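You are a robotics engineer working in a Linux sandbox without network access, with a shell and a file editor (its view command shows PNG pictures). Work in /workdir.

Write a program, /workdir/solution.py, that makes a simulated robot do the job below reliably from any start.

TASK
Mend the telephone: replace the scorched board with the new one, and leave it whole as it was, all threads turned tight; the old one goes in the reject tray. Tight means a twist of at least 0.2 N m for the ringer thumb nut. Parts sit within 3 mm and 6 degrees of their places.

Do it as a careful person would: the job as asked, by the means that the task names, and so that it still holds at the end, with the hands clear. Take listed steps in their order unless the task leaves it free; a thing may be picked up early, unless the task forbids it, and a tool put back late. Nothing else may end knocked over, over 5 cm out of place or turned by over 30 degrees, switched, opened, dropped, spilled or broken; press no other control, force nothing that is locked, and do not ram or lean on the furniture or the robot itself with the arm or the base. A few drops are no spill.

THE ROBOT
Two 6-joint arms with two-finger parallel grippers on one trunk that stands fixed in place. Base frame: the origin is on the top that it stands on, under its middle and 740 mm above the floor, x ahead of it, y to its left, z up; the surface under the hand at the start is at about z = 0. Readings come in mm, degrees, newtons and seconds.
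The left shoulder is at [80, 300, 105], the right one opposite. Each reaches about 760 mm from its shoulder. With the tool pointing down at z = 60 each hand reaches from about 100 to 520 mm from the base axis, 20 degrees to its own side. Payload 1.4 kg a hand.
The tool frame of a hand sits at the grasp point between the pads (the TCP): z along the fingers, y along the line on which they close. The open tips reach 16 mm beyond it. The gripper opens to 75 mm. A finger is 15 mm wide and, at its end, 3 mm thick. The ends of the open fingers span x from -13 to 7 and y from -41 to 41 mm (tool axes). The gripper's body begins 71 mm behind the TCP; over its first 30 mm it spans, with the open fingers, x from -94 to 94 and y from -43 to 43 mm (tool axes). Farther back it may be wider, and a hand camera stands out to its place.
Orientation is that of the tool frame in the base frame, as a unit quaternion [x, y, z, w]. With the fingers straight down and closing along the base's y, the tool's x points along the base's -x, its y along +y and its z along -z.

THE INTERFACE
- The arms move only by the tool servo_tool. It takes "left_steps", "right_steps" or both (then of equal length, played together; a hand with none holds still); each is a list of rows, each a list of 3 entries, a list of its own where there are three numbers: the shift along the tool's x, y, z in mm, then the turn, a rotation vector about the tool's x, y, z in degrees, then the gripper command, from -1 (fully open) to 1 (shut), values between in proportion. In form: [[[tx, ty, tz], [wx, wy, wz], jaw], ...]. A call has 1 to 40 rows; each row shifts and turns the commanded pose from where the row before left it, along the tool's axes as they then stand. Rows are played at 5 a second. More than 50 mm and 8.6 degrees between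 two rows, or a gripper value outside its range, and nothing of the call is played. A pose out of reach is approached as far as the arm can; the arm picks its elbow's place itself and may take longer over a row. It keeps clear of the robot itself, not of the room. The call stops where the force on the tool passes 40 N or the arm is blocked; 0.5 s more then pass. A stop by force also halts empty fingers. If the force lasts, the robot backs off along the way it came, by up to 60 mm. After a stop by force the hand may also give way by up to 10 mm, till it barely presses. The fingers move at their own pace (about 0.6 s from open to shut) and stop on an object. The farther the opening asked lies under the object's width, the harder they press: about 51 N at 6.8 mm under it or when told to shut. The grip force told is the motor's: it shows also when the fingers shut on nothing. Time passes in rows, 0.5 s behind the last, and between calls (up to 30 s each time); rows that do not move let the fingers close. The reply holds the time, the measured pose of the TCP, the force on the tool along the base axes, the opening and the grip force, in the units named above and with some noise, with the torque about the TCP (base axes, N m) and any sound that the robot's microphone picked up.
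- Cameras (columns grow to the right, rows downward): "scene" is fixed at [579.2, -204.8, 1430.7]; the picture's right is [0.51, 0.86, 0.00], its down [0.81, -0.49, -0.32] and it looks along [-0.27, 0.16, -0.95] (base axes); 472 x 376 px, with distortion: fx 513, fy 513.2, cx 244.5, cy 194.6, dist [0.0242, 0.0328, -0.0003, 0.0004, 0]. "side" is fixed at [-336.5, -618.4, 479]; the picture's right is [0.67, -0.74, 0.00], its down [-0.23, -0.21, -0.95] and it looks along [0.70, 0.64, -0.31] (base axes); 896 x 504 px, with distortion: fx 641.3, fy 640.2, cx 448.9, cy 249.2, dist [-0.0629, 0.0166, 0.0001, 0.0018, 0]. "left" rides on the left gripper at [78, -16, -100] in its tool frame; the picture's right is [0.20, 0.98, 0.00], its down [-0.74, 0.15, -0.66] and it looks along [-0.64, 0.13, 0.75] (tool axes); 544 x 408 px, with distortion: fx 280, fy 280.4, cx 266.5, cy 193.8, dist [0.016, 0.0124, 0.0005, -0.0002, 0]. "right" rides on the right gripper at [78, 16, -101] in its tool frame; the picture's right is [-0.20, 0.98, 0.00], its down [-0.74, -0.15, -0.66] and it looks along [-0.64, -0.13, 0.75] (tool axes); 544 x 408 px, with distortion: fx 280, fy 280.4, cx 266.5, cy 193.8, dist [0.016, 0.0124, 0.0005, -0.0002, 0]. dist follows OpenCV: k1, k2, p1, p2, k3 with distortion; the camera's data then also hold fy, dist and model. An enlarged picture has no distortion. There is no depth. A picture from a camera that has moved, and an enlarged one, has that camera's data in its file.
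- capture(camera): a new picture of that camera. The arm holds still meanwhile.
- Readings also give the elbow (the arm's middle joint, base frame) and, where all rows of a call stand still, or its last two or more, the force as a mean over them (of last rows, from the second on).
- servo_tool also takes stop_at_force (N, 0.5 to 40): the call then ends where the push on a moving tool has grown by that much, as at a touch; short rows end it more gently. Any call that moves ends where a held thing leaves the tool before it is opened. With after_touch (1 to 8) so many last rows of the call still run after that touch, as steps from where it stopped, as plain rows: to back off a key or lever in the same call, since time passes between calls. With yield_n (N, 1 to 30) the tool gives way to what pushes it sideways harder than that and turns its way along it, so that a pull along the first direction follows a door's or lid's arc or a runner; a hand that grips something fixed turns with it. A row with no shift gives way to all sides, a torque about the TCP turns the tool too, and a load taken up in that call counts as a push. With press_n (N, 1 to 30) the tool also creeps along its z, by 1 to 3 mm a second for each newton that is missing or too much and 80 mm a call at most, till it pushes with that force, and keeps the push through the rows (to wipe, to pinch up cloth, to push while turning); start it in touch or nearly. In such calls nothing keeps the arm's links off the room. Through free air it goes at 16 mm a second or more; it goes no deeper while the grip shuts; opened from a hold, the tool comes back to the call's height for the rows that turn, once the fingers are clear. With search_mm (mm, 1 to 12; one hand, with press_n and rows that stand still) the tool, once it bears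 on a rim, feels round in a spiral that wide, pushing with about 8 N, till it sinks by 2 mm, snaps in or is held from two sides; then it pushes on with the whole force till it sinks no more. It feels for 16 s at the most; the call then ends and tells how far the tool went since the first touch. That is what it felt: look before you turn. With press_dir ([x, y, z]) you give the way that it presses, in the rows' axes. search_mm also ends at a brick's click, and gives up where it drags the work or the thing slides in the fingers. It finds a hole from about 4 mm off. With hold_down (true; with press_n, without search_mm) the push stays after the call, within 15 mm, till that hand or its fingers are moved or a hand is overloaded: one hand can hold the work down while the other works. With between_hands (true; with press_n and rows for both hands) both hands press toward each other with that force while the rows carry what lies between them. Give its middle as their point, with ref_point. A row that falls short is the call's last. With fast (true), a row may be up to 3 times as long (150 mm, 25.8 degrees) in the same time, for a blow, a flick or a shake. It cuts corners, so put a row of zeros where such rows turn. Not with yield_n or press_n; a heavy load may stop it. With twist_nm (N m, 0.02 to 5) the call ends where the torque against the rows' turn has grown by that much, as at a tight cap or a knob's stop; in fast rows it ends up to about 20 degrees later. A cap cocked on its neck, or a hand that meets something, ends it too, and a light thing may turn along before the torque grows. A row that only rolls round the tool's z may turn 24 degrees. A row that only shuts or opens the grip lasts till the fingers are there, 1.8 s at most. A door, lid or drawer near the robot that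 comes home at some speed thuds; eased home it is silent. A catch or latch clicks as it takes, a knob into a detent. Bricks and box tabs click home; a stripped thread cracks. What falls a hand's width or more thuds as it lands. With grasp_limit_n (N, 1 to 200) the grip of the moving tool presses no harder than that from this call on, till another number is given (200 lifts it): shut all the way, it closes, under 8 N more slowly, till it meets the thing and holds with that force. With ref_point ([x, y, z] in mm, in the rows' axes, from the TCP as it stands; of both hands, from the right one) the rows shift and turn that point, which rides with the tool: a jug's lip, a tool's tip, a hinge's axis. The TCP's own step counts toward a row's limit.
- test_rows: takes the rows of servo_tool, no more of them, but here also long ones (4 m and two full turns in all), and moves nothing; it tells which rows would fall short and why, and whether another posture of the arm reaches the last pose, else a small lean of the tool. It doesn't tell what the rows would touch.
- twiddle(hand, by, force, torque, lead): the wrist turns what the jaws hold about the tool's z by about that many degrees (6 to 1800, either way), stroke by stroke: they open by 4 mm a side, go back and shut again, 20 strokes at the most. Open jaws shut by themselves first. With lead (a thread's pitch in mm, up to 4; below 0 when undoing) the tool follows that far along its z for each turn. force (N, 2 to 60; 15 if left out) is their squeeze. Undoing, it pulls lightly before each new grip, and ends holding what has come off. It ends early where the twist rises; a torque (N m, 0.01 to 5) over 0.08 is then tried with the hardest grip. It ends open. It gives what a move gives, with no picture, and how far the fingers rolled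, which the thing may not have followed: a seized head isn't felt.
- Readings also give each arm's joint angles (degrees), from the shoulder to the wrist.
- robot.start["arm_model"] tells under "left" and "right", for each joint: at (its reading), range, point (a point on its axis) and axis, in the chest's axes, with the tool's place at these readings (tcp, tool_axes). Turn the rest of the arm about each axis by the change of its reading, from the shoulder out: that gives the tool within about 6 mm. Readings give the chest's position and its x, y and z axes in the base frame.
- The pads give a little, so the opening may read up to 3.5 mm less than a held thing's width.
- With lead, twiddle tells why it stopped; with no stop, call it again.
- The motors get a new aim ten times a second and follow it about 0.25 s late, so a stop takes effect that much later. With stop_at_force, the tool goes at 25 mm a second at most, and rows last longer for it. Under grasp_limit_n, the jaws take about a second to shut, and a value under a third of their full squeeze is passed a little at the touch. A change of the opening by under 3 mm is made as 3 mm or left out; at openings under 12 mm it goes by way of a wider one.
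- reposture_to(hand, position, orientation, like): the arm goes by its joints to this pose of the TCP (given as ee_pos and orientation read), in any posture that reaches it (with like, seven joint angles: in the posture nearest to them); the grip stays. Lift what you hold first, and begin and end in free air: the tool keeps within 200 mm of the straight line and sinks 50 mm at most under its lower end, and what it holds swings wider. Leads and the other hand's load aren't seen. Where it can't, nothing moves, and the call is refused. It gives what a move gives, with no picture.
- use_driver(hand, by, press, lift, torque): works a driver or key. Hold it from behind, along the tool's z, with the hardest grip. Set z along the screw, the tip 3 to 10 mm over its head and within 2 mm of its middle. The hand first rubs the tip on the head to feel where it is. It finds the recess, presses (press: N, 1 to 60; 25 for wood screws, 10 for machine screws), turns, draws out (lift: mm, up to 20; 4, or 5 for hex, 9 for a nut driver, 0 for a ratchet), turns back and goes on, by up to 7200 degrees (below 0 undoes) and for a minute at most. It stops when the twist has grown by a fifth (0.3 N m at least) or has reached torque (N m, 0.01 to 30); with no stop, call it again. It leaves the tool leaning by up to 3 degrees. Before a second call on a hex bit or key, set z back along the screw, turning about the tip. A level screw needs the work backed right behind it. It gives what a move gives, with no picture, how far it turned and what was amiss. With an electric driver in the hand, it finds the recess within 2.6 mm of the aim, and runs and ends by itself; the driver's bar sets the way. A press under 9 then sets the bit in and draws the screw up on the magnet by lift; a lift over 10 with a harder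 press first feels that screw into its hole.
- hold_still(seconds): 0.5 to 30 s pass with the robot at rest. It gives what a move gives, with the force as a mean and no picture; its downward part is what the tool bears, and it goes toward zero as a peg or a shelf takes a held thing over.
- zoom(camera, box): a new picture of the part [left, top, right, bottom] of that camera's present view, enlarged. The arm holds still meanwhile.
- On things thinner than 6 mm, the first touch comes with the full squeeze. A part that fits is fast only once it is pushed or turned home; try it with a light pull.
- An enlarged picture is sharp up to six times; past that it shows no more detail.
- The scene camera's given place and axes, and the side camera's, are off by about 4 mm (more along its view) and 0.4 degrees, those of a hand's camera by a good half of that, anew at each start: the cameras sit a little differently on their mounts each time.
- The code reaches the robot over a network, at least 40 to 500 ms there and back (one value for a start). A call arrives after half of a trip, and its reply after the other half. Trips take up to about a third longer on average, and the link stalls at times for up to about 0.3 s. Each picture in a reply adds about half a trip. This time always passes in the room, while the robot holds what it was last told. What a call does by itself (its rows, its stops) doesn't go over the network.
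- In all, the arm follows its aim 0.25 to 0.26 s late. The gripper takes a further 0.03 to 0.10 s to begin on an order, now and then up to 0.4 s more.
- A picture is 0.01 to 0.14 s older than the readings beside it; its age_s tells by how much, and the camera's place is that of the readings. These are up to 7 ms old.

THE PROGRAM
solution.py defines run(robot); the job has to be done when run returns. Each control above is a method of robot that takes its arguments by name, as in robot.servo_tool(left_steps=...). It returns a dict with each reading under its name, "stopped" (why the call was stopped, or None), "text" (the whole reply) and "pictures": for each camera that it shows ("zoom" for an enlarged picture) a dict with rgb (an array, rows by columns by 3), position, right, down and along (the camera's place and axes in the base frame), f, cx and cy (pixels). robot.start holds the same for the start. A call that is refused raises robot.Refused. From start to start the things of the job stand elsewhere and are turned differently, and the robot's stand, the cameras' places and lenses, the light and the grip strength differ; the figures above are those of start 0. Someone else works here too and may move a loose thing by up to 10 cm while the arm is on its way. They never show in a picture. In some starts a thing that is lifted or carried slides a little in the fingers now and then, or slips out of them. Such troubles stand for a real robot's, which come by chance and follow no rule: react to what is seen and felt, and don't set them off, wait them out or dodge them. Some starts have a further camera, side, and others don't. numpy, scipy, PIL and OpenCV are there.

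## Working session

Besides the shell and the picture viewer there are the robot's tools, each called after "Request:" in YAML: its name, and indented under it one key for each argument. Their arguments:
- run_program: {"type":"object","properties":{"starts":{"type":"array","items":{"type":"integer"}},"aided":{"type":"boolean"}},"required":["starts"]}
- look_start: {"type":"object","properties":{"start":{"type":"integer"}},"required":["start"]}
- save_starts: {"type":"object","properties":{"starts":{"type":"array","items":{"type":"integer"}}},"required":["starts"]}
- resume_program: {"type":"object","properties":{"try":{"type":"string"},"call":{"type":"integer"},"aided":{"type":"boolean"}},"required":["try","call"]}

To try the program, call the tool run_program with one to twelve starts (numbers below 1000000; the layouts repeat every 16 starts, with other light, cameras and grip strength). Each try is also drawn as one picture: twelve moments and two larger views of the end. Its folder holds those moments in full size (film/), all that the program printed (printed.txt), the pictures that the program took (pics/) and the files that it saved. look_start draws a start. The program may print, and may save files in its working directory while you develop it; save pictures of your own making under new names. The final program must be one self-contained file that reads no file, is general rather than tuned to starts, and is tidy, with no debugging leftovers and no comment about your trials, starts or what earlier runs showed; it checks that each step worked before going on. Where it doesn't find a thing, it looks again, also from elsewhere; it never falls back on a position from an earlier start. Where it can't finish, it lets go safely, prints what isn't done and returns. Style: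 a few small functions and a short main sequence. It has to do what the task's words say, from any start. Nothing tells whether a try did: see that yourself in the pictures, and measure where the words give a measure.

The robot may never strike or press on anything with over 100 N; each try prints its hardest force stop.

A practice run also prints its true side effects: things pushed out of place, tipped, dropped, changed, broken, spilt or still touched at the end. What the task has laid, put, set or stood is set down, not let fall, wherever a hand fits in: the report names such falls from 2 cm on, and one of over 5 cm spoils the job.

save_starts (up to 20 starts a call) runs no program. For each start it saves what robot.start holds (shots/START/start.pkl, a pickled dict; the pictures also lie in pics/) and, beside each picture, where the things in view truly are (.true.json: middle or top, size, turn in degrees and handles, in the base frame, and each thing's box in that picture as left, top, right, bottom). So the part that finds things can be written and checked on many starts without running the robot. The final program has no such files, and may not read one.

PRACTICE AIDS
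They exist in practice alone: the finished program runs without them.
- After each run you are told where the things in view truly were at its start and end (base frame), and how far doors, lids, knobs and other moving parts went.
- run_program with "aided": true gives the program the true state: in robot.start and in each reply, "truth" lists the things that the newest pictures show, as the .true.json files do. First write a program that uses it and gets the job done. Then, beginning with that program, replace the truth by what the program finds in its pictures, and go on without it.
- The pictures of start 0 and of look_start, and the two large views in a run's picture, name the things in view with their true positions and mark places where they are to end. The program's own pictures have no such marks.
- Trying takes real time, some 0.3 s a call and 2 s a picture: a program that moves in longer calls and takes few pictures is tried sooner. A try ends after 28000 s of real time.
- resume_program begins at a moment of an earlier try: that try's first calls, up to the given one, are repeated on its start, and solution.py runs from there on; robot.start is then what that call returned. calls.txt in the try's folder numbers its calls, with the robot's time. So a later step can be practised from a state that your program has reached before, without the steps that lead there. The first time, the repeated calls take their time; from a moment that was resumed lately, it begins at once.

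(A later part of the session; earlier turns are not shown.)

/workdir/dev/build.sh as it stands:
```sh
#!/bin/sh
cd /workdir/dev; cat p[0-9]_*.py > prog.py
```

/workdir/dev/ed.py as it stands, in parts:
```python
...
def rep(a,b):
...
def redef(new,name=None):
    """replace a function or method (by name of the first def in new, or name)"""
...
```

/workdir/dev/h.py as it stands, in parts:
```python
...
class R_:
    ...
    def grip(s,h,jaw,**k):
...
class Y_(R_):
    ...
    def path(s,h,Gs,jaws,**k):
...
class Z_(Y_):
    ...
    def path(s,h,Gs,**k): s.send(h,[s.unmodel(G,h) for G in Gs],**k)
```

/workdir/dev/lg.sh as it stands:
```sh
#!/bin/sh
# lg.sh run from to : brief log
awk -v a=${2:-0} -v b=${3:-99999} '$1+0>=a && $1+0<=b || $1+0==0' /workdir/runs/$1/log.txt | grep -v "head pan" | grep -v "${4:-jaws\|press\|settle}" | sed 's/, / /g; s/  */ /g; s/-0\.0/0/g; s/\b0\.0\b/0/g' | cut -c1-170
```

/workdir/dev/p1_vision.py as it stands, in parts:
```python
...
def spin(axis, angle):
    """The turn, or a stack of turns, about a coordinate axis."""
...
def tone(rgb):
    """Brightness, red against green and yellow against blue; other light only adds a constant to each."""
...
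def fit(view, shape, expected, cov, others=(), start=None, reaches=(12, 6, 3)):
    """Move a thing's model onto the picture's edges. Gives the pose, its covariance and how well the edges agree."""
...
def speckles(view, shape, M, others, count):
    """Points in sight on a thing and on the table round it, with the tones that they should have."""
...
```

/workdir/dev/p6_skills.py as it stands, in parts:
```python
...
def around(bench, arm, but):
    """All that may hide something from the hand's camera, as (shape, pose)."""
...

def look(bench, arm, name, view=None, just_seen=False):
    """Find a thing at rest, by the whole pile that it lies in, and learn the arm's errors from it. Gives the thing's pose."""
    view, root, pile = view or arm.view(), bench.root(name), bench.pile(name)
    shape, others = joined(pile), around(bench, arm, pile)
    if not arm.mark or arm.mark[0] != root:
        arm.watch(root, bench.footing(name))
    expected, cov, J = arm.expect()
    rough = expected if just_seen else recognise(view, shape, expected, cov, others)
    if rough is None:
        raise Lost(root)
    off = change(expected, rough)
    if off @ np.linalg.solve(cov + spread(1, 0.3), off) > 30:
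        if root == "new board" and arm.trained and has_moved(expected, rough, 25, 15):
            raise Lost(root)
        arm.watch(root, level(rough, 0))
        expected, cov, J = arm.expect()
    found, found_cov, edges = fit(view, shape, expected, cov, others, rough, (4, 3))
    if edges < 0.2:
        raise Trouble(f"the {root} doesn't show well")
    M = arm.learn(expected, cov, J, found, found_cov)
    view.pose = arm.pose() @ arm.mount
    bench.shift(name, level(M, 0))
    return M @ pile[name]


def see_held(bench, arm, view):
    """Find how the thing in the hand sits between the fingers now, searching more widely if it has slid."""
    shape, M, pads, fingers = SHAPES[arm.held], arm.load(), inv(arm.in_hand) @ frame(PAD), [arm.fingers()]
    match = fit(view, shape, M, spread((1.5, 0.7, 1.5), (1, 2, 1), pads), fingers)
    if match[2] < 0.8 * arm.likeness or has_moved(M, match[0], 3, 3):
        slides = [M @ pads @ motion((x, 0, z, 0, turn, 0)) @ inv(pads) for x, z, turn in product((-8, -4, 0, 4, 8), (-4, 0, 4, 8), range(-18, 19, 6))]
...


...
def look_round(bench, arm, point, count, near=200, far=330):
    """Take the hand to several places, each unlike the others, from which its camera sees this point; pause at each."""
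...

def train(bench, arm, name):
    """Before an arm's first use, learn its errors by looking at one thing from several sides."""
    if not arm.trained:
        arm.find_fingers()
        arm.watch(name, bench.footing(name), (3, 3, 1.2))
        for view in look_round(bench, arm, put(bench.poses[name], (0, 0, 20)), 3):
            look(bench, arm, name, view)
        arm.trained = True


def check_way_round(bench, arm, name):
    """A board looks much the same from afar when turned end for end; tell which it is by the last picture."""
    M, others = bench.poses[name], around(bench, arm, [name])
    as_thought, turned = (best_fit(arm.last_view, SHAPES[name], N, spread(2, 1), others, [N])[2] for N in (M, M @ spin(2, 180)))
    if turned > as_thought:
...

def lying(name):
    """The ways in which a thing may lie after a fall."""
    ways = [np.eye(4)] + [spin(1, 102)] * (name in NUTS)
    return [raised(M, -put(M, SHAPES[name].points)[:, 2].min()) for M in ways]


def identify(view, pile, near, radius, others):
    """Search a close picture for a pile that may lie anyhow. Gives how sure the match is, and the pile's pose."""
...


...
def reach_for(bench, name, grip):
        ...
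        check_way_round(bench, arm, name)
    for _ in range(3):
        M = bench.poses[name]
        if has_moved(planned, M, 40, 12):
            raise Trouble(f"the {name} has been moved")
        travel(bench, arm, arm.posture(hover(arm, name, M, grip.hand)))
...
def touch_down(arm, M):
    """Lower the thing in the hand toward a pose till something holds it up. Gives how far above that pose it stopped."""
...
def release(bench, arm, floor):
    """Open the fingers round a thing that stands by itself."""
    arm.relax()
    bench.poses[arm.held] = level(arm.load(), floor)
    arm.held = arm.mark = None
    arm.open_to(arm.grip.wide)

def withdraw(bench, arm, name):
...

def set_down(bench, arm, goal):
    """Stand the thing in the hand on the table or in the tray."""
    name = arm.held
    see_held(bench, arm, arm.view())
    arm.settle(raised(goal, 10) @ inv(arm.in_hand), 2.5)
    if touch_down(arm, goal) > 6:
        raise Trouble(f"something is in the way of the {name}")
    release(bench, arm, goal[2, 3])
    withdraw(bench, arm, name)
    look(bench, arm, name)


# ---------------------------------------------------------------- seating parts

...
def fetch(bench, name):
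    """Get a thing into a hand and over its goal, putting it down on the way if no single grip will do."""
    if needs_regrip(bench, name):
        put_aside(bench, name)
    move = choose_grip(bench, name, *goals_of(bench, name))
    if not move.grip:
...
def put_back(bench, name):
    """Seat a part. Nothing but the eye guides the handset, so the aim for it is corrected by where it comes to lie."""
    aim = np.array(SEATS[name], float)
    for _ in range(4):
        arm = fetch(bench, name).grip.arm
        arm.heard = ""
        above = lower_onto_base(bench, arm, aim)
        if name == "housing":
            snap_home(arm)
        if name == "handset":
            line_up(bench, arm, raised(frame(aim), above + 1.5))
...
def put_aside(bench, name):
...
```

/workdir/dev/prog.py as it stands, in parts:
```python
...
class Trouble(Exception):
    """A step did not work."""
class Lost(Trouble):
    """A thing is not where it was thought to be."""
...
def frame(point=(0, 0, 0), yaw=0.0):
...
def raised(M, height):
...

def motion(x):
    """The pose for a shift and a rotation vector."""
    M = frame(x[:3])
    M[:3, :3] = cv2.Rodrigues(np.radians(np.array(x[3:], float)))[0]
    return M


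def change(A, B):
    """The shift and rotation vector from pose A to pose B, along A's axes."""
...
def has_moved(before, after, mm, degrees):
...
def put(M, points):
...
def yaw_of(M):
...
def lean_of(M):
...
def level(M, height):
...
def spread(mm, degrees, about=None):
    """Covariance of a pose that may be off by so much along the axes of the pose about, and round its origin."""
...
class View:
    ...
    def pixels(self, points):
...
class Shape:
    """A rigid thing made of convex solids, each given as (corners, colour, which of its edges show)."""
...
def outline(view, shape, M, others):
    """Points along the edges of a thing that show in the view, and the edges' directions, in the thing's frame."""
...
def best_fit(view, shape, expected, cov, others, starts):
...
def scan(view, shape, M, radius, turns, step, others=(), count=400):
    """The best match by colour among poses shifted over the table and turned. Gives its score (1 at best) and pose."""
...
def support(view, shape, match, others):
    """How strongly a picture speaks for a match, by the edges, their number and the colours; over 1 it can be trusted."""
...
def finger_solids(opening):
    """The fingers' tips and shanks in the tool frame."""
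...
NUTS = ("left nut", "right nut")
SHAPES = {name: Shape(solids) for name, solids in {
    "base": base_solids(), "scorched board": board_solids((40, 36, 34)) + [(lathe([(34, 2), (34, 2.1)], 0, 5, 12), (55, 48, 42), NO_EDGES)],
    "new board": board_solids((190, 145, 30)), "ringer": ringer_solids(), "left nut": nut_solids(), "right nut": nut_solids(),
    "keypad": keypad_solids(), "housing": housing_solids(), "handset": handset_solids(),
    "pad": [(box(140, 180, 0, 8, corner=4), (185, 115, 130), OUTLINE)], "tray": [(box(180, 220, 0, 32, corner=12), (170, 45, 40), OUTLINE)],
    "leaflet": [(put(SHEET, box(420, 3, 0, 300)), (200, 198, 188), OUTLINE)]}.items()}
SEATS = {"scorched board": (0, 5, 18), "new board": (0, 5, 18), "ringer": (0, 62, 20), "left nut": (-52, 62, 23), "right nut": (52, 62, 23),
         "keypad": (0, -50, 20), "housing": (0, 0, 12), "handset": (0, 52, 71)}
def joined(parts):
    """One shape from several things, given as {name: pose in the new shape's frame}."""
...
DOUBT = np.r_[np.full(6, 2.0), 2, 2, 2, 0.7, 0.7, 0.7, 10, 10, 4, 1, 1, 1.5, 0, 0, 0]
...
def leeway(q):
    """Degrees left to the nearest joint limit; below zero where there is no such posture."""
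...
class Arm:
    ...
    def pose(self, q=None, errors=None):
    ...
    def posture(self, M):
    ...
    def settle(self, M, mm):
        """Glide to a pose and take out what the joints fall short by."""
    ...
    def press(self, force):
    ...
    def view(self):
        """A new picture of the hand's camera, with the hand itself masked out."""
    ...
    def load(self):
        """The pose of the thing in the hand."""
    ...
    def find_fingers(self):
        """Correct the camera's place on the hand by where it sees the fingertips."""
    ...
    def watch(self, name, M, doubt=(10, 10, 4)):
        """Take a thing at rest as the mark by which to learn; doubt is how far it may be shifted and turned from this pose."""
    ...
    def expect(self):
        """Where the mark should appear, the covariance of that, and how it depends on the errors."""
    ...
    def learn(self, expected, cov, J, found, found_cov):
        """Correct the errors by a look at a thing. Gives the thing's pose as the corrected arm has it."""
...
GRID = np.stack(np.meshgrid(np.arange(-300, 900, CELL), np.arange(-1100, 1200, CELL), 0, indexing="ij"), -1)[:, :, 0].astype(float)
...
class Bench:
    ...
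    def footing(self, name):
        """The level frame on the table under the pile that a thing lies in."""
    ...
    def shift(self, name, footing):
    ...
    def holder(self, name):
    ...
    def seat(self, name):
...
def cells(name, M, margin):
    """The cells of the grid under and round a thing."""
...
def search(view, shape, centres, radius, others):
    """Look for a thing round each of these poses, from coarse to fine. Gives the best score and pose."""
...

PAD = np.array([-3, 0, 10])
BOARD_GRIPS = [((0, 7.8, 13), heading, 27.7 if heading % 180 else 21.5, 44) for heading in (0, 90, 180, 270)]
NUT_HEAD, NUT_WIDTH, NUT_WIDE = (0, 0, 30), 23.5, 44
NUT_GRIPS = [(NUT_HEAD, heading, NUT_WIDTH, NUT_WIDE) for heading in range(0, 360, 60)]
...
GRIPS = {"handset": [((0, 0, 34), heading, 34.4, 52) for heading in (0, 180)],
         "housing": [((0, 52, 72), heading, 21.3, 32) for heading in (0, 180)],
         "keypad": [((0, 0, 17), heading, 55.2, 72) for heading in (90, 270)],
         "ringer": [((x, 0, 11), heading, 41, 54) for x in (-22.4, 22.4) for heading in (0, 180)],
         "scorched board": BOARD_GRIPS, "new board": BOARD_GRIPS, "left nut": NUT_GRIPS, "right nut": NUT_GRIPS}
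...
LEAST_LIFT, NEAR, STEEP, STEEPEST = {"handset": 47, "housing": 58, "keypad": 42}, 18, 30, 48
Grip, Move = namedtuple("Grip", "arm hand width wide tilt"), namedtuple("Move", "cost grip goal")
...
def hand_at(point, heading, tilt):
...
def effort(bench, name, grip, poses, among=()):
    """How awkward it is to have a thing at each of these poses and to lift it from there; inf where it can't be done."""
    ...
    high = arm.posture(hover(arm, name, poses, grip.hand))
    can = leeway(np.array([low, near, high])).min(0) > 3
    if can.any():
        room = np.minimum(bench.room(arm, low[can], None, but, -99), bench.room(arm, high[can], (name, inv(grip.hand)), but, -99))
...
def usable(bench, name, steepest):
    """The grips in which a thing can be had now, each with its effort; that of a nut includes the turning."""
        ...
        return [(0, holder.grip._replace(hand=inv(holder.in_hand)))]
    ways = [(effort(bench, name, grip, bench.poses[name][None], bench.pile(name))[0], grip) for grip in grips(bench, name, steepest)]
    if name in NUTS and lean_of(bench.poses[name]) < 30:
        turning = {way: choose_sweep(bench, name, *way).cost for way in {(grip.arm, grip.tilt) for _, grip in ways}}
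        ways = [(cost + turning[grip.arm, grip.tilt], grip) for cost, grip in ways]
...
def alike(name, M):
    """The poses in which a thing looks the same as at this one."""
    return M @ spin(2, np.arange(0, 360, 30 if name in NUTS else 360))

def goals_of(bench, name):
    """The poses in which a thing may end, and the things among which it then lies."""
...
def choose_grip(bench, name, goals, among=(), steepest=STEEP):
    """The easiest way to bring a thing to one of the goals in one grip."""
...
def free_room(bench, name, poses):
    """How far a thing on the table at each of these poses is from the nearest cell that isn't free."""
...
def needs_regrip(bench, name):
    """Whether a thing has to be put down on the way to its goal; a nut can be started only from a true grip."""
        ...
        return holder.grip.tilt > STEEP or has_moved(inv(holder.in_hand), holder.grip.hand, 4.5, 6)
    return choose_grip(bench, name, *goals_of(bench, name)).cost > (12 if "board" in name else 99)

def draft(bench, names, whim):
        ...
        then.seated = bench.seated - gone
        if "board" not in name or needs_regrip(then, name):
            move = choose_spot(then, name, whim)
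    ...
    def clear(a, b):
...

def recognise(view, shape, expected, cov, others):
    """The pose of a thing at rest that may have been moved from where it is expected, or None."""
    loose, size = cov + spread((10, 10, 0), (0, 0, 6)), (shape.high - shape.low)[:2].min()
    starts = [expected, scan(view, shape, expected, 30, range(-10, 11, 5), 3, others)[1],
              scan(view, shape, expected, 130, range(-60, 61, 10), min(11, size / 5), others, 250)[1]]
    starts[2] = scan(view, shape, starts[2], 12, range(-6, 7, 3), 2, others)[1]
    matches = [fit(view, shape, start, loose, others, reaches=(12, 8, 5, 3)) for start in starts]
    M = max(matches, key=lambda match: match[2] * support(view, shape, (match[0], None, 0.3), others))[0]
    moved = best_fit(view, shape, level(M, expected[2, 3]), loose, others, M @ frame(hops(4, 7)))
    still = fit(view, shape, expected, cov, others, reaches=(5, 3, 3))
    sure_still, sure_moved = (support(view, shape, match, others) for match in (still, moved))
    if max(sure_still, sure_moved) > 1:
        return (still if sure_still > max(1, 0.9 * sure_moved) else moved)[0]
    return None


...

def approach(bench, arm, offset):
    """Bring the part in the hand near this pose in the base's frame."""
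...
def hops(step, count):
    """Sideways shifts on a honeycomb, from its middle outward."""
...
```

```bash
cd /workdir/dev && cat > t41.py <<'E'
from t17 import *
import re
# first looks of untrained arms: perturb by the untrained covariance, count ok/lost/wrong
rng=np.random.default_rng(0); cases=[]
for d in sorted(glob.glob('../runs/034_start*'))+sorted(glob.glob('../runs/032_start*')):
    L=open(d+'/log.txt').read().split('\n')
    for i,l in enumerate(L):
        if ' fingers ' in l and 'PRINT' not in l:
            for m in L[i+1:i+4]:
                if ' look ' in m and float(re.search(r'\[([\d.]+)\]',m).group(1))>0.4: cases.append((glob.glob(f'{d}/dbg/v{int(m.split()[0]):04d}_*.pkl')[0],l.split()[3]))
b,_,_=pickle.load(open('../runs/034_start10/state0.pkl','rb'))
def setup(f,side):
    v,rec=loadview(f); pile=rec['pile']; shape=joined(pile)
    others=[(SHAPES[n],M) for n,M in rec['poses'].items() if n not in pile and n not in('tray','pad')]+[(Shape(finger_solids(rec['opening'])),rec['hand'])]
    a=copy(b.arms[side=='right']); a.doubt=a.doubt.copy(); a.errors=np.zeros(21); a.q=a.posture(rec['hand']); T=rec['found']
    a.watch(rec['root'],level(T,0),(3,3,1.2)); E,cov,J=a.expect()
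    return v,shape,others,T,cov
if __name__=='__main__':
  st={}; t=time.time(); cases=cases[int(sys.argv[1])::2]
  for f,side in cases:
    v,shape,others,T,cov=setup(f,side)
    if np.isnan(cov).any(): continue
    for s in (1,1.6):
        E=T@motion(s*rng.multivariate_normal(np.zeros(6),cov))
        M=recognise(v,shape,E,cov,others)
        k='lost' if M is None else 'ok' if norm((M-T)[:3,3])<8 else 'WRONG'
        st.setdefault((f.split('_')[-1][:-4],s),[]).append(k)
  for k,v in sorted(st.items()): print(k,[v.count(x) for x in('ok','lost','WRONG')])
  print((time.time()-t)/len(cases)/2, np.sqrt(np.diag(cov)))
E
(python t41.py 0 & python t41.py 1; wait)
```

```text
Traceback (most recent call last):
Traceback (most recent call last):
  File "/workdir/dev/t41.py", line 10, in <module>
    if ' look ' in m and float(re.search(r'\[([\d.]+)\]',m).group(1))>0.4: cases.append((glob.glob(f'{d}/dbg/v{int(m.split()[0]):04d}_*.pkl')[0],l.split()[3]))
                               ^^^^^^^^^^^^^^^^^^^^^^^^^^^^^^^^^^
AttributeError: 'NoneType' object has no attribute 'group'
  File "/workdir/dev/t41.py", line 10, in <module>
    if ' look ' in m and float(re.search(r'\[([\d.]+)\]',m).group(1))>0.4: cases.append((glob.glob(f'{d}/dbg/v{int(m.split()[0]):04d}_*.pkl')[0],l.split()[3]))
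                               ^^^^^^^^^^^^^^^^^^^^^^^^^^^^^^^^^^
AttributeError: 'NoneType' object has no attribute 'group'
```

```bash
cd /workdir/dev && sed -i "s/+sorted(glob.glob('..\/runs\/032_start\*'))//" t41.py && (python t41.py 0 & python t41.py 1; wait)
```

```text
('base', 1) [16, 5, 1]
('base', 1.6) [16, 4, 2]
('newboard', 1) [4, 1, 1]
('newboard', 1.6) [4, 1, 1]
2.1655621996947696 [25.22 21.77 20.98  3.76  2.35  3.41]
('base', 1) [20, 2, 1]
('base', 1.6) [12, 8, 3]
('newboard', 1) [4, 0, 2]
('newboard', 1.6) [3, 1, 2]
2.0995627559464554 [26.43 21.91 22.78  3.54  2.58  3.48]
```

```bash
cd /workdir/dev && cat > t42.py <<'E'
from t41 import *
def recognise2(view, shape, expected, cov, others, guesses=12):
    loose, size = cov + spread((10, 10, 0), (0, 0, 6)), (shape.high - shape.low)[:2].min()
    far = scan(view, shape, expected, 130, range(-60, 61, 10), min(11, size / 5), others, 250)[1]
    starts = [expected, scan(view, shape, expected, 30, range(-10, 11, 5), 3, others)[1], scan(view, shape, far, 12, range(-6, 7, 3), 2, others)[1]]
    tries = [scan(view, shape, far @ motion(x), 70, range(-12, 13, 6), 7, others, 300)[1] for x in np.random.default_rng(0).multivariate_normal(np.zeros(6), cov, guesses)]
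    starts += [M for _, M in sorted((scan(view, shape, M, 8, range(-4, 5, 2), 2, others, 600) for M in tries), key=lambda m: -m[0])[:5]]
    matches = [fit(view, shape, start, loose, others, reaches=(12, 8, 5, 3)) for start in starts]
    M = max(matches, key=lambda match: match[2] * support(view, shape, (match[0], None, 0.3), others))[0]
    moved = best_fit(view, shape, M, loose, others, M @ frame(hops(4, 7)))
    return moved[0] if support(view, shape, moved, others) > 1 else None, moved[2], support(view, shape, moved, others)
if __name__=='__main__':
  st={}; t=time.time(); cases=cases[int(sys.argv[1])::2]
  for f,side in cases:
    v,shape,others,T,cov=setup(f,side)
    if np.isnan(cov).any(): continue
    for s in (1,1.6):
        E=T@motion(s*rng.multivariate_normal(np.zeros(6),cov))
        M,e,sp=recognise2(v,shape,E,cov,others)
        k='lost' if M is None else 'ok' if norm((M-T)[:3,3])<8 else 'WRONG'
        if k!='ok': print(f[12:],s,k,round(e,2),round(sp,1),change(T,E).round(),M is not None and change(T,M).round())
        st.setdefault((f.split('_')[-1][:-4],s),[]).append(k)
  for k,v in sorted(st.items()): print(k,[v.count(x) for x in('ok','lost','WRONG')])
  print((time.time()-t)/len(cases)/2)
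E
(python t42.py 0 & python t42.py 1; wait)
```

```text
start1/dbg/v0041_base.pkl 1 lost 0.15 0.0 [18. 43. 34.  7. -1. -3.] False
start5/dbg/v0012_newboard.pkl 1 lost 0.12 0.0 [-7.  1. 35.  6.  0.  2.] False
start5/dbg/v0012_newboard.pkl 1.6 WRONG 0.34 2.0 [ 8. 31. 93.  5. 11.  7.] [26. -0. 13.  2.  1. -3.]
start6/dbg/v0064_base.pkl 1.6 lost 0.15 0.0 [-63. -90. -39. -10.   7.  10.] False
('base', 1) [21, 1, 0]
('base', 1.6) [21, 1, 0]
('newboard', 1) [5, 1, 0]
('newboard', 1.6) [5, 0, 1]
5.189977748053415
start10/dbg/v0027_base.pkl 1.6 WRONG 0.27 2.6 [ 13. -47. -36.  -8.  -8.   0.] [ -1. -23.  -6.  -5.   0.   1.]
start14/dbg/v0016_base.pkl 1.6 lost 0.1 -0.0 [ 54. -14. -37.  -2.  -8.   6.] False
start14/dbg/v0403_newboard.pkl 1.6 WRONG 0.37 2.7 [41. 76. 40. 11. -6.  1.] [ 5.  1. 14.  4. -3. -2.]
start2/dbg/v0016_base.pkl 1.6 WRONG 0.23 1.8 [ 27.  16. -29.   2.  -3.   0.] [ 11.  -0. -25.  -2.  -8.  -1.]
start3/dbg/v0012_base.pkl 1.6 lost 0.17 0.0 [45. -6. 30.  7. -1. -1.] False
start6/dbg/v0066_base.pkl 1.6 lost 0.1 -0.0 [  5. -33.  48.   4.   1.   1.] False
start9/dbg/v0068_base.pkl 1.6 lost 0.12 0.0 [-40.  31.  46.   7.   7.  -3.] False
('base', 1) [23, 0, 0]
('base', 1.6) [17, 4, 2]
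('newboard', 1) [6, 0, 0]
('newboard', 1.6) [5, 0, 1]
5.159609876830002
```

```bash
cd /workdir/dev && cp p1_vision.py /tmp/p1_old.py && python - <<'E'
from ed import *
redef('''
def blurred(view, M, step):
    """The picture's tones, their squares and its mask, softened for a search in steps of this size near this pose."""
    tones = cv2.GaussianBlur(tone(view.rgb), (0, 0), max(0.8, 0.4 * step * view.f / norm(M[:3, 3] - view.pose[:3, 3])))
    return np.dstack([tones, (tones ** 2).sum(2), np.ones_like(view.clear)]) * view.clear[..., None]


def agreement(view, layers, shape, M, poses, others, count):
    """How well the colours agree, 1 at best, for each of a stack of poses at which a thing looks much as at M."""
    P, wanted = speckles(view, shape, M, others, count)
    if len(P) < 30:
        return np.zeros(len(poses))
    lens = np.array([[view.f, 0, view.centre[0], 0], [0, view.f, view.centre[1], 0], [0, 0, 1, 0]]) @ inv(view.pose) @ poses @ inv(M)
    u, v, depth = np.float32(lens.swapaxes(0, 1)) @ np.float32([*P.T, np.ones(len(P))])
    depth = np.maximum(depth, 5)
    seen = cv2.remap(layers, u / depth, v / depth, cv2.INTER_NEAREST)
    sums = np.c_[wanted, (wanted ** 2).sum(1), np.ones(len(P), np.float32)].T @ seen
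    n, mean_seen, mean_wanted = sums[:, 4, 4] + 1e-3, sums[:, 4, :3], sums[:, :3, 4]
    common = np.trace(sums[:, :3, :3], axis1=1, axis2=2) - (mean_seen * mean_wanted).sum(1) / n
    each = sums[:, 4, 3] + sums[:, 3, 4] - (mean_seen ** 2 + mean_wanted ** 2).sum(1) / n
    return 2 * common / (each + 0.01) * np.minimum(n / len(P) / 0.4, 1)


def scan(view, shape, M, radius, turns, step, others=(), count=400):
    """The best match by colour among poses shifted over the table and turned. Gives its score and pose."""
    grid = np.arange(-(radius // step), radius // step + 1) * step
    shifts = np.stack(np.meshgrid(grid, grid, 0), -1).reshape(-1, 3)
    shifts, layers, best = frame(shifts[norm(shifts, axis=1) <= radius]), blurred(view, M, step), (0.0, M)
    for turned in M @ spin(2, np.array(turns, float)):
        score = agreement(view, layers, shape, turned, shifts @ turned, others, count)
        if score.max() > best[0]:
            best = (float(score.max()), shifts[score.argmax()] @ turned)
    return best


def home_in(view, shape, M, cov, others):
    """The best match by colour among poses drawn at random round this one, then again and again round the best of them."""
    chance = np.random.default_rng(0)
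    for step in (14, 10, 7, 5, 3):
        draws = chance.multivariate_normal(np.zeros(6), 2.5 * cov, 1200)
        score = agreement(view, blurred(view, M, step), shape, M, M @ np.array([motion(x) for x in draws]), others, 400)
        best = draws[np.argsort(-score)[:30]]
        M, cov = M @ motion(best[:6].mean(0)), np.cov(best.T)
    return M
''','scan')
E
sh build.sh; cat > t42.py <<'E'
from t41 import *
def recognise2(view, shape, expected, cov, others):
    loose, size = cov + spread((10, 10, 0), (0, 0, 6)), (shape.high - shape.low)[:2].min()
    far = scan(view, shape, expected, 130, range(-60, 61, 10), min(11, size / 5), others, 250)[1]
    starts = [expected, scan(view, shape, expected, 30, range(-10, 11, 5), 3, others)[1], scan(view, shape, far, 12, range(-6, 7, 3), 2, others)[1]]
    starts += [home_in(view, shape, M, loose, others) for M in (expected, far)]
    matches = [fit(view, shape, start, loose, others, reaches=(12, 8, 5, 3)) for start in starts]
    M = max(matches, key=lambda match: match[2] * support(view, shape, (match[0], None, 0.3), others))[0]
    W.append([m[2]>0.9*max(k[2] for k in matches) for m in matches])
    moved = best_fit(view, shape, M, loose, others, M @ frame(hops(4, 7)))
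    return moved[0] if support(view, shape, moved, others) > 1 else None, moved[2], support(view, shape, moved, others)
W=[]
if __name__=='__main__':
  st={}; t=time.time(); cases=cases[int(sys.argv[1])::2]
  for f,side in cases:
    v,shape,others,T,cov=setup(f,side)
    if np.isnan(cov).any(): continue
    for s in (1,1.6):
        E=T@motion(s*rng.multivariate_normal(np.zeros(6),cov))
        M,e,sp=recognise2(v,shape,E,cov,others)
        k='lost' if M is None else 'ok' if norm((M-T)[:3,3])<8 else 'WRONG'
        if k!='ok': print(f[12:],s,k,round(e,2),round(sp,1),change(T,E).round(),M is not None and change(T,M).round())
        st.setdefault((f.split('_')[-1][:-4],s),[]).append(k)
  for k,v in sorted(st.items()): print(k,[v.count(x) for x in('ok','lost','WRONG')])
  print((time.time()-t)/len(cases)/2,np.mean(W,0))
E
(python t42.py 0 & python t42.py 1; wait)
```

```text
start6/dbg/v0064_base.pkl 1.6 WRONG 0.28 2.9 [-63. -90. -39. -10.   7.  10.] [ -0. -18.  -6.  -2.   1.  -0.]
('base', 1) [22, 0, 0]
('base', 1.6) [21, 0, 1]
('newboard', 1) [6, 0, 0]
('newboard', 1.6) [6, 0, 0]
3.284960542406355 [0.09 0.46 0.52 0.8  0.79]
('base', 1) [23, 0, 0]
('base', 1.6) [23, 0, 0]
('newboard', 1) [6, 0, 0]
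('newboard', 1.6) [6, 0, 0]
3.302842884228147 [0.07 0.45 0.52 0.95 0.76]
```

```bash
cd /workdir/dev && (python t31.py 0 | tail -12 | cut -c1-110 & python t31.py 1 | tail -12 | cut -c1-110; wait); python - <<'E'
from ed import *
redef('''
def motion(x):
    """The pose for a shift and a rotation vector, or a stack of them."""
    x = np.array(x, float)
    M = frame(x[..., :3])
    M[..., :3, :3] = Rotation.from_rotvec(x[..., 3:], degrees=True).as_matrix()
    return M
''')
rep("M @ np.array([motion(x) for x in draws])","M @ motion(draws)")
redef('''
def recognise(view, shape, expected, cov, others):
    """The pose of a thing at rest that may have been moved from where it is expected, or None."""
    loose, size = cov + spread((10, 10, 0), (0, 0, 6)), (shape.high - shape.low)[:2].min()
    far = scan(view, shape, expected, 130, range(-60, 61, 10), min(11, size / 5), others, 250)[1]
    starts = [expected, scan(view, shape, far, 12, range(-6, 7, 3), 2, others)[1], *(home_in(view, shape, M, loose, others) for M in (expected, far))]
    matches = [fit(view, shape, start, loose, others, reaches=(12, 8, 5, 3)) for start in starts]
    M = max(matches, key=lambda match: match[2] * support(view, shape, (match[0], None, 0.3), others))[0]
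    moved = best_fit(view, shape, level(M, expected[2, 3]), loose, others, M @ frame(hops(4, 7)))
    still = fit(view, shape, expected, cov, others, reaches=(5, 3, 3))
    sure_still, sure_moved = (support(view, shape, match, others) for match in (still, moved))
    if max(sure_still, sure_moved) > 1:
        return (still if sure_still > max(1, 0.9 * sure_moved) else moved)[0]
    return None
''')
E
sh build.sh; echo NEW; (python t31.py 0 | tail -14 | cut -c1-110 & python t31.py 1 | tail -14 | cut -c1-110; wait); (python t41.py 0 & python t41.py 1; wait)
```

```text
start7/dbg/v0508_lost_base.pkl 3 WRONG [ 2.  5. -0.  0. -0.  1.]
base [46, 0, 1] [39, 6, 2] [31, 14, 2]
handset [8, 0, 1] [8, 0, 1] [6, 1, 2]
housing [12, 0, 0] [11, 1, 0] [8, 4, 0]
keypad [8, 0, 0] [8, 0, 0] [6, 2, 0]
left nut [6, 0, 0] [6, 0, 0] [3, 3, 0]
new board [13, 0, 0] [13, 0, 0] [12, 1, 0]
right nut [6, 0, 0] [6, 0, 0] [1, 5, 0]
ringer [9, 0, 0] [9, 0, 0] [8, 1, 0]
scorched board [7, 0, 0] [7, 0, 0] [4, 3, 0]
tray [1, 0, 1] [1, 0, 1] [1, 1, 0]
1.118408981157618
start5/dbg/v0392_tray.pkl 70 WRONG [30.  0. -0. -0.  0. -0.]
base [52, 0, 0] [46, 4, 2] [35, 17, 0]
handset [6, 0, 2] [6, 0, 2] [3, 1, 4]
housing [10, 0, 0] [7, 3, 0] [6, 4, 0]
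keypad [6, 0, 0] [6, 0, 0] [2, 4, 0]
left nut [6, 0, 0] [6, 0, 0] [4, 2, 0]
new board [16, 0, 0] [16, 0, 0] [14, 2, 0]
right nut [6, 0, 0] [6, 0, 0] [4, 2, 0]
ringer [13, 0, 0] [13, 0, 0] [13, 0, 0]
scorched board [6, 0, 0] [6, 0, 0] [3, 3, 0]
tray [1, 0, 1] [0, 1, 1] [0, 1, 1]
1.110769099553426
NEW
Still running in the background as job /tmp/bash_jobs.1000/eb7a626d211d (pid 7096).
```

```bash
cat /tmp/bash_jobs.1000/eb7a626d211d/stdout | sed -n '/NEW/,$p'; ps aux | grep "python t" | head
```

```text
NEW
start5/dbg/v0392_tray.pkl 20 WRONG [-4.  2. -3.  0.  0. -0.]
start7/dbg/v0037_handset.pkl 70 WRONG [-10.  83.   0.   0.  -0.  11.]
start7/dbg/v0508_lost_base.pkl 3 WRONG [ 2.  5. -0.  0. -0.  1.]
base [46, 0, 1] [37, 9, 1] [35, 12, 0]
handset [8, 0, 1] [8, 0, 1] [6, 0, 3]
housing [12, 0, 0] [6, 5, 1] [8, 4, 0]
keypad [8, 0, 0] [8, 0, 0] [8, 0, 0]
left nut [6, 0, 0] [6, 0, 0] [4, 2, 0]
new board [13, 0, 0] [13, 0, 0] [13, 0, 0]
right nut [6, 0, 0] [6, 0, 0] [2, 4, 0]
ringer [9, 0, 0] [9, 0, 0] [9, 0, 0]
scorched board [7, 0, 0] [7, 0, 0] [4, 3, 0]
tray [1, 0, 1] [1, 0, 1] [1, 1, 0]
1.7292317255538385
start2/dbg/v0024_base.pkl 20 WRONG [-12.  -0.  -0.  -0.   0.   0.]
start5/dbg/v0392_tray.pkl 3 WRONG [-4.  2. -2.  0.  0. -0.]
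start5/dbg/v0392_tray.pkl 70 WRONG [-4.  2. -3.  0.  0. -0.]
base [52, 0, 0] [42, 8, 2] [43, 9, 0]
handset [6, 0, 2] [5, 0, 3] [4, 1, 3]
housing [10, 0, 0] [6, 4, 0] [7, 3, 0]
keypad [6, 0, 0] [6, 0, 0] [4, 2, 0]
left nut [6, 0, 0] [6, 0, 0] [4, 2, 0]
new board [16, 0, 0] [16, 0, 0] [16, 0, 0]
right nut [6, 0, 0] [6, 0, 0] [4, 2, 0]
ringer [13, 0, 0] [13, 0, 0] [13, 0, 0]
scorched board [6, 0, 0] [6, 0, 0] [3, 3, 0]
tray [1, 0, 1] [2, 0, 0] [1, 0, 1]
1.7087436434427898
agent     7475  0.0  0.0   4320  2664 ?        S    13:31   0:00 grep python t
```

```bash
cd /workdir/dev && cat > t43.py <<'E'
from t17 import *
import os
def beside(view, shape, M, others, r):
    view = copy(view); view.clear = view.clear.copy()
    for u, v in view.pixels(put(M, outline(view, shape, M, others)[0])).round().astype(int).tolist():
        cv2.circle(view.clear, (u, v), r, 0, -1)
    return view
res={}
for d in sorted(glob.glob('../runs/034_start*'))[int(sys.argv[1])::2]:
    L=open(d+'/log.txt').read().split('\n'); ref=None; n=0
    for i,l in enumerate(L):
        w=l.split()
        if len(w)<3: continue
        if w[2]=='approach': ref='next'; n=0
        if w[2]=='held' and ref is not None and i+1<len(L) and L[i+1].split()[2:4]==['look','base'] and '[]' in L[i+1] and n<2:
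            k=int(w[0]); v,rec=loadview(glob.glob(f'{d}/dbg/v{k:04d}_held*.pkl')[0]); _,rb=loadview(f'{d}/dbg/v{k:04d}_base.pkl')
            if isinstance(ref,str): ref=rec['in_hand']
            n+=1; sh=SHAPES[rec['held']]; M=rec['hand']@ref; fg=[(Shape(finger_solids(rec['opening'])),rec['hand'])]; cov=spread((1.5,0.7,1.5),(1,2,1),inv(ref)@frame(PAD))
            out=[]
            for r in (0,3,5):
                vv=beside(v,joined(rb['pile']),rb['found'],fg+[(sh,M)],r) if r else v
                m=fit(vv,sh,M,cov,fg); out.append(abs(put(m[0],sh.hull)-put(M,sh.hull))[:,:2].max())
            m=fit(v,sh,M,cov,fg,reaches=(4,3)); out.append(abs(put(m[0],sh.hull)-put(M,sh.hull))[:,:2].max())
            res.setdefault(rec['held'],[]).append(out)
for k,v in res.items(): print(k,len(v),'median',np.median(v,0),'p85',np.percentile(v,85,axis=0),'max',np.max(v,0))
E
(timeout 500 python t43.py 0 & timeout 500 python t43.py 1; wait)
```

```text
new board 27 median [0.42 0.1  0.12 0.11] p85 [2.04 0.39 0.38 0.47] max [2.6  0.7  0.71 1.06]
ringer 8 median [0.56 0.59 0.54 0.56] p85 [0.62 0.64 0.66 0.66] max [0.66 0.65 0.77 0.68]
left nut 6 median [0.12 0.12 0.16 0.11] p85 [0.29 0.26 0.22 0.29] max [0.33 0.27 0.28 0.33]
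right nut 6 median [0.21 0.19 0.15 0.21] p85 [0.25 0.23 0.2  0.25] max [0.25 0.25 0.21 0.25]
keypad 5 median [0.32 0.2  0.26 0.3 ] p85 [0.47 0.43 0.5  0.48] max [0.6  0.48 0.77 0.58]
housing 6 median [0.32 0.33 0.33 0.25] p85 [0.5  0.55 0.6  0.37] max [0.69 0.79 0.81 0.43]
handset 10 median [0.52 0.55 0.53 0.49] p85 [1.2  1.09 1.05 1.16] max [1.44 1.52 1.56 1.54]
new board 10 median [0.07 0.07 0.07 0.08] p85 [0.66 0.1  0.12 0.15] max [1.03 0.13 0.3  0.25]
ringer 18 median [0.26 0.29 0.28 0.32] p85 [0.48 0.48 0.47 0.44] max [0.52 0.52 0.52 0.46]
left nut 10 median [0.16 0.12 0.16 0.16] p85 [0.3  0.27 0.24 0.33] max [0.33 0.29 0.29 0.36]
right nut 10 median [0.17 0.17 0.14 0.16] p85 [0.31 0.35 0.22 0.31] max [0.58 0.61 0.42 0.56]
keypad 10 median [0.38 0.37 0.37 0.34] p85 [0.51 0.55 0.64 0.52] max [0.56 0.58 0.84 0.6 ]
housing 14 median [0.24 0.21 0.24 0.2 ] p85 [0.39 0.29 0.35 0.28] max [0.82 0.7  0.66 0.66]
handset 14 median [0.67 0.48 0.45 0.51] p85 [2.09 0.85 0.81 0.68] max [3.84 2.44 2.72 0.76]
```

```bash
cd /workdir && sh dev/lg.sh 034_start6 851 875 "zzz" | head -24; for s in 1 2 3 4 5 6 7 9 10 12 13 14; do grep "heard" runs/034_start$s/log.txt | sed 's/.*heard: //' | tr -d "']" | tr '\n' ' '; echo " <- $s"; done; python - <<'E'
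import pickle,sys; sys.path.insert(0,'/workdir/dev')
import numpy as np
for s in (2,6,7):
  mv=pickle.load(open(f'/workdir/runs/034_start{s}/moves.pkl','rb'))
  print(s,[(m[0],round(float(m[4][2]),1)) for m in mv if m[6]=='housing'][:6])
  if s==6: print([(m[0],round(float(m[4][2]),1)) for m in mv if m[6]=='housing' and m[0]>850][:8])
E
```

```text
 0 0 survey
 851 1764 settle 0 [0.1 -0.6 0.1 -0.1 0 0]
 852 1765 jaws 0 -> 21.6 [0.4 0.1 0]
 853 1765 look base [0.29] [1.8 1.7] moved [-0.1 -0.9 -0.2 0.1 0.1 0] arm [0 0 -0.1] T[7.6 -0.7 -0.2 -0.9] 0
 853 1765 lift
 856 1771 settle 2 [2.0 2.3 3.1 0.5 0.8 -0.3]
 857 1771 held housing [0.35] slid [0.2 0.2 -0.5 0 0.2 0] o 21.6 T[6.1 1.0 2.4 -0.9] 1
 857 1771 lower_onto_base
 857 1771 approach
 858 1776 sights 82 [0 181.2] 75
 859 1776 held housing [0.37] slid [0.1 0 0 -0.1 0 -0.1] o 21.6 T[4.5 -1.3 3.6 -0.7] 2
 859 1776 LOST base [0.02 11] [0 0]
 859 1776 PRINT housing: the base is not to be seen
 859 1776 back_off
 860 1778 back_off
 862 1781 find_again base
 866 1786 identify 0 [331.4 -241.4 0 100.1 0]
 868 1791 identify 0 [257.5 -389.9 0.1 -153.9 0.1]
 871 1800 identify 0 [291.3 -280.3 0.6 163.9 0.2]
 874 1806 identify 0 [262.7 -315.6 2.0 -155.0 0.6]
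 <- 1
pop snap  <- 2
pop snap  <- 3
pop snap  <- 4
pop  <- 5
pop snap  <- 6
pop snap  <- 7
pop snap  <- 9
pop  <- 10
pop snap  <- 12
pop snap  <- 13
pop  <- 14
2 [(47, -0.8), (48, -2.8), (50, -1.3), (52, -1.0), (53, 5.9), (54, 0.2)]
6 [(78, -2.8), (79, -2.8), (81, -1.2), (83, -1.0), (84, 9.1), (85, 0.6)]
[(854, -11.6), (855, -12.2), (856, -12.7), (858, -11.4), (861, -11.2), (862, -11.7), (863, -13.2), (865, -12.5)]
7 [(49, -2.1), (50, -2.0), (53, -0.8), (55, -1.8), (56, 2.6), (57, 1.1)]
```

```bash
cd /workdir && for s in 2 3 4 5 6 7 9 10 12 13 14; do n=$(grep "STEP 3 " runs/034_start$s/log.txt | awk '{print $1}'); p=$(grep "heard: pop" runs/034_start$s/log.txt | awk '{print $1}');l=$(awk -v p=$p '$1<=p && $3=="lift" {x=$1} END {print x}' runs/034_start$s/log.txt); echo -n "$s pop at lift+$((p-l)) "; sh dev/lg.sh 034_start$s $n $((n+8)) | grep "look base" | head -1 | cut -d' ' -f9-16; done; python - <<'E'
import pickle,sys; sys.path.insert(0,'/workdir/dev')
from dv import *
b,_,_=pickle.load(open('/workdir/runs/034_start6/state13.pkl','rb'))
mv=pickle.load(open(f'/workdir/runs/034_start6/moves.pkl','rb'))
for m in mv:
    if 76<=m[0]<=79 or 851<=m[0]<=856:
        a=b.arms[m[1]=='right']; print(m[0],m[1],a.pose(m[2])[:3,3],a.pose(m[3])[:3,3],m[4],m[5])
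E
```

```text
2 pop at lift+1 moved [-0.6 0.1 0 0 0 -0.7] arm
3 pop at lift+1 moved [0.4 -0.3 0.1 -0.1 0 0.4] arm
4 pop at lift+1 moved [-1.3 0.8 0.6 -0.1 0 0.1] arm
5 pop at lift+1 moved [0.4 0.6 0.4 -0.3 -0.2 0.2] arm
6 pop at lift+1 moved [-1.9 0.7 0.2 -0.1 0.1 0.1] arm
7 pop at lift+1 moved [0.2 -0.8 0.1 -0.2 0 0.2] arm
9 pop at lift+1 moved [-0.2 1.1 -0.6 0 0 0.2] arm
10 pop at lift+1 moved [2.0 1.1 0.2 -0.1 -0.1 0.2] arm
12 pop at lift+1 moved [2.2 0.9 0.1 -0.1 0 0.2] arm
13 pop at lift+1 moved [0 0.1 0.2 0 0 -0.1] arm
14 pop at lift+1 moved [1.1 0 0 0 0 0.1] arm
76 right [ 349.   -111.44   89.65] [ 348.91 -111.03   91.12] [-0.5 -0.2  1.4] [-0.05  0.04 -0.01]
78 right [ 348.56 -111.58  110.88] [ 347.81 -112.18  105.73] [ 0.3  0.1 -2.8] [ 0.04 -0.02  0.  ]
79 right [ 348.79 -111.45  151.26] [ 347.96 -111.32  147.53] [-0.1 -0.8 -2.8] [ 0.05 -0.02  0.01]
851 right [ 349.98 -111.42   90.84] [ 348.8  -112.31   92.33] [-2.1 -0.4 -0.1] [ 0.02 -0.03 -0.03]
852 right [ 349.98 -111.42   90.84] [ 348.6  -112.01   92.22] [0.3 1.2 1.8] [-0.12  0.17  0.03]
854 right [ 349.57 -110.86  112.5 ] [ 348.32 -109.87   94.02] [ -1.2  -0.8 -11.6] [ 0.36 -0.29  0.  ]
855 right [ 349.64 -110.76  153.04] [ 350.82 -106.53  130.23] [ -0.1  -0.4 -12.2] [ 0.37 -0.28  0.03]
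856 right [ 347.59 -117.62  176.15] [ 349.36 -109.72  150.03] [  0.2  -0.4 -12.7] [ 0.41 -0.27 -0.02]
```

```bash
cd /workdir/dev && python - <<'E'
from ed import *
redef('''
def recognise(view, shape, expected, cov, others):
    """The pose of a thing at rest that may have been moved from where it is expected, or None."""
    still = fit(view, shape, expected, cov, others, reaches=(5, 3, 3))
    sure_still = support(view, shape, still, others)
    loose, size, M = cov + spread((10, 10, 0), (0, 0, 6)), (shape.high - shape.low)[:2].min(), still[0]
    if still[2] < 0.42 or sure_still < 2:
        far = scan(view, shape, expected, 130, range(-60, 61, 10), min(11, size / 5), others, 250)[1]
        starts = [expected, scan(view, shape, expected, 30, range(-10, 11, 5), 3, others)[1], scan(view, shape, far, 12, range(-6, 7, 3), 2, others)[1]]
        starts += [home_in(view, shape, near, loose, others) for near in (expected, far)]
        matches = [fit(view, shape, start, loose, others, reaches=(12, 8, 5, 3)) for start in starts]
        M = max(matches, key=lambda match: match[2] * support(view, shape, (match[0], None, 0.3), others))[0]
    moved = best_fit(view, shape, level(M, expected[2, 3]), loose, others, M @ frame(hops(4, 7)))
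    sure_moved = support(view, shape, moved, others)
    if max(sure_still, sure_moved) > 1:
        return (still if sure_still > max(1, 0.9 * sure_moved) else moved)[0]
    return None
''')
redef('''
def look(bench, arm, name, view=None, just_seen=False):
    """Find a thing at rest, by the whole pile that it lies in, and learn the arm's errors from it. Gives the thing's pose."""
    view, root, pile = view or arm.view(), bench.root(name), bench.pile(name)
    shape, others = joined(pile), around(bench, arm, pile)
    if not arm.mark or arm.mark[0] != root:
        arm.watch(root, bench.footing(name))
    expected, cov, J = arm.expect()
    rough = expected if just_seen else recognise(view, shape, expected, cov, others)
    if rough is None:
        raise Lost(root)
    if root in NUTS and not has_fallen(bench, root):
        rough = rough @ spin(2, yaw_of(expected) - yaw_of(rough))
    off = change(expected, rough)
    if off @ np.linalg.solve(cov + spread(1, 0.3), off) > 30:
        if root == "new board" and arm.trained and has_moved(expected, rough, 25, 15):
            raise Lost(root)
        arm.watch(root, level(rough, 0))
        expected, cov, J = arm.expect()
    found, found_cov, edges = fit(view, shape, expected, cov, others, rough, (4, 3))
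    if edges < 0.2 and just_seen:
        return bench.poses[name]
    if edges < 0.2:
        raise Lost(root)
    M = arm.learn(expected, cov, J, found, found_cov)
    view.pose = arm.pose() @ arm.mount
    bench.shift(name, level(M, 0))
    return M @ pile[name]
''')
rep('''    match = fit(view, shape, M, spread((1.5, 0.7, 1.5), (1, 2, 1), pads), fingers)
''','''    firm = spread((1.5, 0.7, 1.5), (1, 2, 1), pads)
    match = max((fit(view, shape, M, firm, fingers, reaches=reaches) for reaches in ((4, 3), (12, 6, 3))), key=lambda match: match[2])
''')
redef('''
def train(bench, arm, name):
    """Before an arm's first use, learn its errors by looking at one thing from several sides; the looks have to agree."""
    if not arm.trained:
        arm.errors, arm.doubt = np.zeros(21), np.diag(DOUBT ** 2)
        arm.find_fingers()
        arm.watch(name, bench.footing(name), (3, 3, 1.2))
        mark = arm.mark
        for view in look_round(bench, arm, put(bench.poses[name], (0, 0, 20)), 3):
            look(bench, arm, name, view)
            if arm.mark is not mark:
                raise Lost(name)
        arm.trained = True
''')
redef('''
def lying(name):
    """The ways in which a thing may lie after a fall."""
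    return [np.eye(4)] + [ON_ITS_SIDE] * (name in NUTS)
''')
rep('''PAD = np.array([-3, 0, 10])
''','''PAD = np.array([-3, 0, 10])
ON_ITS_SIDE = frame((0, 0, 6.6)) @ spin(1, 78)
''')
redef('''
def has_fallen(bench, name):
    return name in NUTS and name in bench.poses and lean_of(bench.poses[name]) > 45


def grips(bench, name, steepest, fallen=False):
    """All ways to hold a thing, with the hand's pose in the thing's frame. A fallen nut is held across its head, from above."""
    if fallen:
        for arm, tilt, side in product(bench.arms, (36, 42, 48, 66, 78, 90), (-1, 1)):
            yield Grip(arm, hand_at(NUT_HEAD, 90 - 90 * side, side * tilt), NUT_WIDTH, NUT_WIDE, tilt)
        return
    for arm, tilt, (point, heading, width, wide) in product(bench.arms, range(0, 1 + (steepest if "board" in name else STEEP), 6), GRIPS[name]):
        between_cradles = frame((7 - 0.33 * tilt if name == "housing" else 0, 0, 0))
        yield Grip(arm, hand_at(point, heading, tilt) @ between_cradles, width, wide, tilt)
''','grips')
rep('''    can = leeway(np.array([low, near, high])).min(0) > 3
''','''    can = (leeway(np.array([low, near, high])).min(0) > 3) & ((poses @ grip.hand)[:, 2, 2] < -0.6)
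''')
rep('''    ways = [(effort(bench, name, grip, bench.poses[name][None], bench.pile(name))[0], grip) for grip in grips(bench, name, steepest)]
    if name in NUTS and lean_of(bench.poses[name]) < 30:
''','''    fallen = has_fallen(bench, name)
    ways = [(effort(bench, name, grip, bench.poses[name][None], bench.pile(name))[0], grip) for grip in grips(bench, name, steepest, fallen)]
    if name in NUTS and not fallen:
''')
rep("30 if name in NUTS else 360))","30 if name in NUTS and lean_of(M) < 45 else 360))")
redef('''
def choose_spot(bench, name, whim, on_its_side=False):
    """The easiest way to put a thing down on the table so that it can be brought to its goal, or stood up, from there."""
    near = GRID[(bench.headroom > 0) & (norm(GRID - bench.poses["base"][:3, 3], axis=2) < 700)]
    poses = frame(bench.chance.choice(near, 30000) + bench.chance.uniform(-5, 5, (30000, 3)) * (1, 1, 0), bench.chance.uniform(0, 360, 30000))
    poses = poses @ ON_ITS_SIDE if on_its_side else poses
    room = free_room(bench, name, poses)
    cost = np.maximum(25 + 0.4 * SHAPES[name].high[2] - room, 0) / 12 + norm(poses[:, :3, 3] - bench.poses["base"][:3, 3], axis=1) / 300
    poses, cost = poses[room > 12][:600], cost[room > 12][:600]
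    bringers = usable(bench, name, STEEPEST)
    if on_its_side:
        takers = [(0, grip) for grip in grips(bench, name, STEEP, fallen=True) if grip.tilt <= STEEPEST]
    else:
        takers = [(effort(bench, name, grip, *goals_of(bench, name)).min(), grip) for grip in grips(bench, name, STEEP)]
    there, back = (np.array([first + effort(bench, name, grip, poses) for first, grip in ways if first < np.inf]) for ways in (bringers, takers))
    cost = cost + there.min(0, initial=np.inf) + back.min(0, initial=np.inf) + whim * bench.chance.random(len(poses))
    if np.isfinite(cost).any():
        return Move(cost.min(), bringers[there[:, cost.argmin()].argmin()][1], poses[cost.argmin()])
    if name in NUTS and not on_its_side and any(grip.tilt > STEEPEST for _, grip in bringers):
        return choose_spot(bench, name, whim, on_its_side=True)
    return Move(np.inf, None, None)
''')
rep('''    return choose_grip(bench, name, *goals_of(bench, name)).cost > (12 if "board" in name else 99)''',
    '''    return has_fallen(bench, name) or choose_grip(bench, name, *goals_of(bench, name)).cost > (12 if "board" in name else 99)''')
rep('''        if "board" not in name or needs_regrip(then, name):''','''        if "board" not in name or bench.holder(name) or needs_regrip(then, name):''')
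rep('''    bench.poses[arm.held] = level(arm.load(), floor)
    arm.held = arm.mark = None
''','''    bench.poses[arm.held] = at_rest(arm.held, arm.load(), floor)
    arm.held = arm.mark = None
''')
rep('''def identify(view, pile''','''def at_rest(name, M, floor):
    """The pose in which a thing, let go at this pose, lies on a level floor."""
    if name in NUTS and lean_of(M) > 45:
        return level(M @ spin(1, -90), floor) @ ON_ITS_SIDE
    return level(M, floor)


def identify(view, pile''')
redef('''
def set_down(bench, arm, goal):
    """Stand the thing in the hand on the table or in the tray."""
    name = arm.held
    see_held(bench, arm, arm.view())
    arm.settle(raised(goal, 14) @ inv(arm.in_hand), 2.5)
    if touch_down(arm, goal) > 13:
        bench.headroom[cells(name, goal, 0)] = 0
        raise Trouble(f"something is in the way of the {name}")
    release(bench, arm, goal[2, 3] - ON_ITS_SIDE[2, 3] * (lean_of(goal) > 45))
    withdraw(bench, arm, name)
    look(bench, arm, name)
''')
rep('''    if needs_regrip(bench, name):
        put_aside(bench, name)
    move =''','''    for _ in range(3):
        if needs_regrip(bench, name):
            put_aside(bench, name)
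    move =''')
rep('''        if name == "housing":
            snap_home(arm)
''','''        if name == "housing":
            return snap_home(bench, arm)
''')
redef('''
def snap_home(bench, arm):
    """Press the housing in the hand down till it is heard to snap, and let go."""
    for force in (8, 14, 20, 26, 32):
        if "snap" not in arm.heard:
            arm.press(force)
    arm.press(arm.push + 3)
    arm.press(arm.push / 2)
    if "snap" not in arm.heard:
        raise Trouble("the housing doesn't snap home")
    release(bench, arm, SEATS["housing"][2])
    bench.shift("base", level(bench.poses["housing"], 0))
    bench.poses["housing"] = bench.seat("housing")
    bench.seated.add("housing")
    withdraw(bench, arm, "housing")
''')
rep('''    aim = np.array(SEATS[name], float)
    for _ in range(4):
''','''    aim = np.array(SEATS[name], float)
    if name == "housing" and name in bench.seated:
        return None
    for _ in range(4):
''')
E
grep -n "def at_rest" -A6 p6_skills.py; sh build.sh
```

```text
137:def at_rest(name, M, floor):
138-    """The pose in which a thing, let go at this pose, lies on a level floor."""
139-    if name in NUTS and lean_of(M) > 45:
140-        return level(M @ spin(1, -90), floor) @ ON_ITS_SIDE
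141-    return level(M, floor)
142-
143-
```

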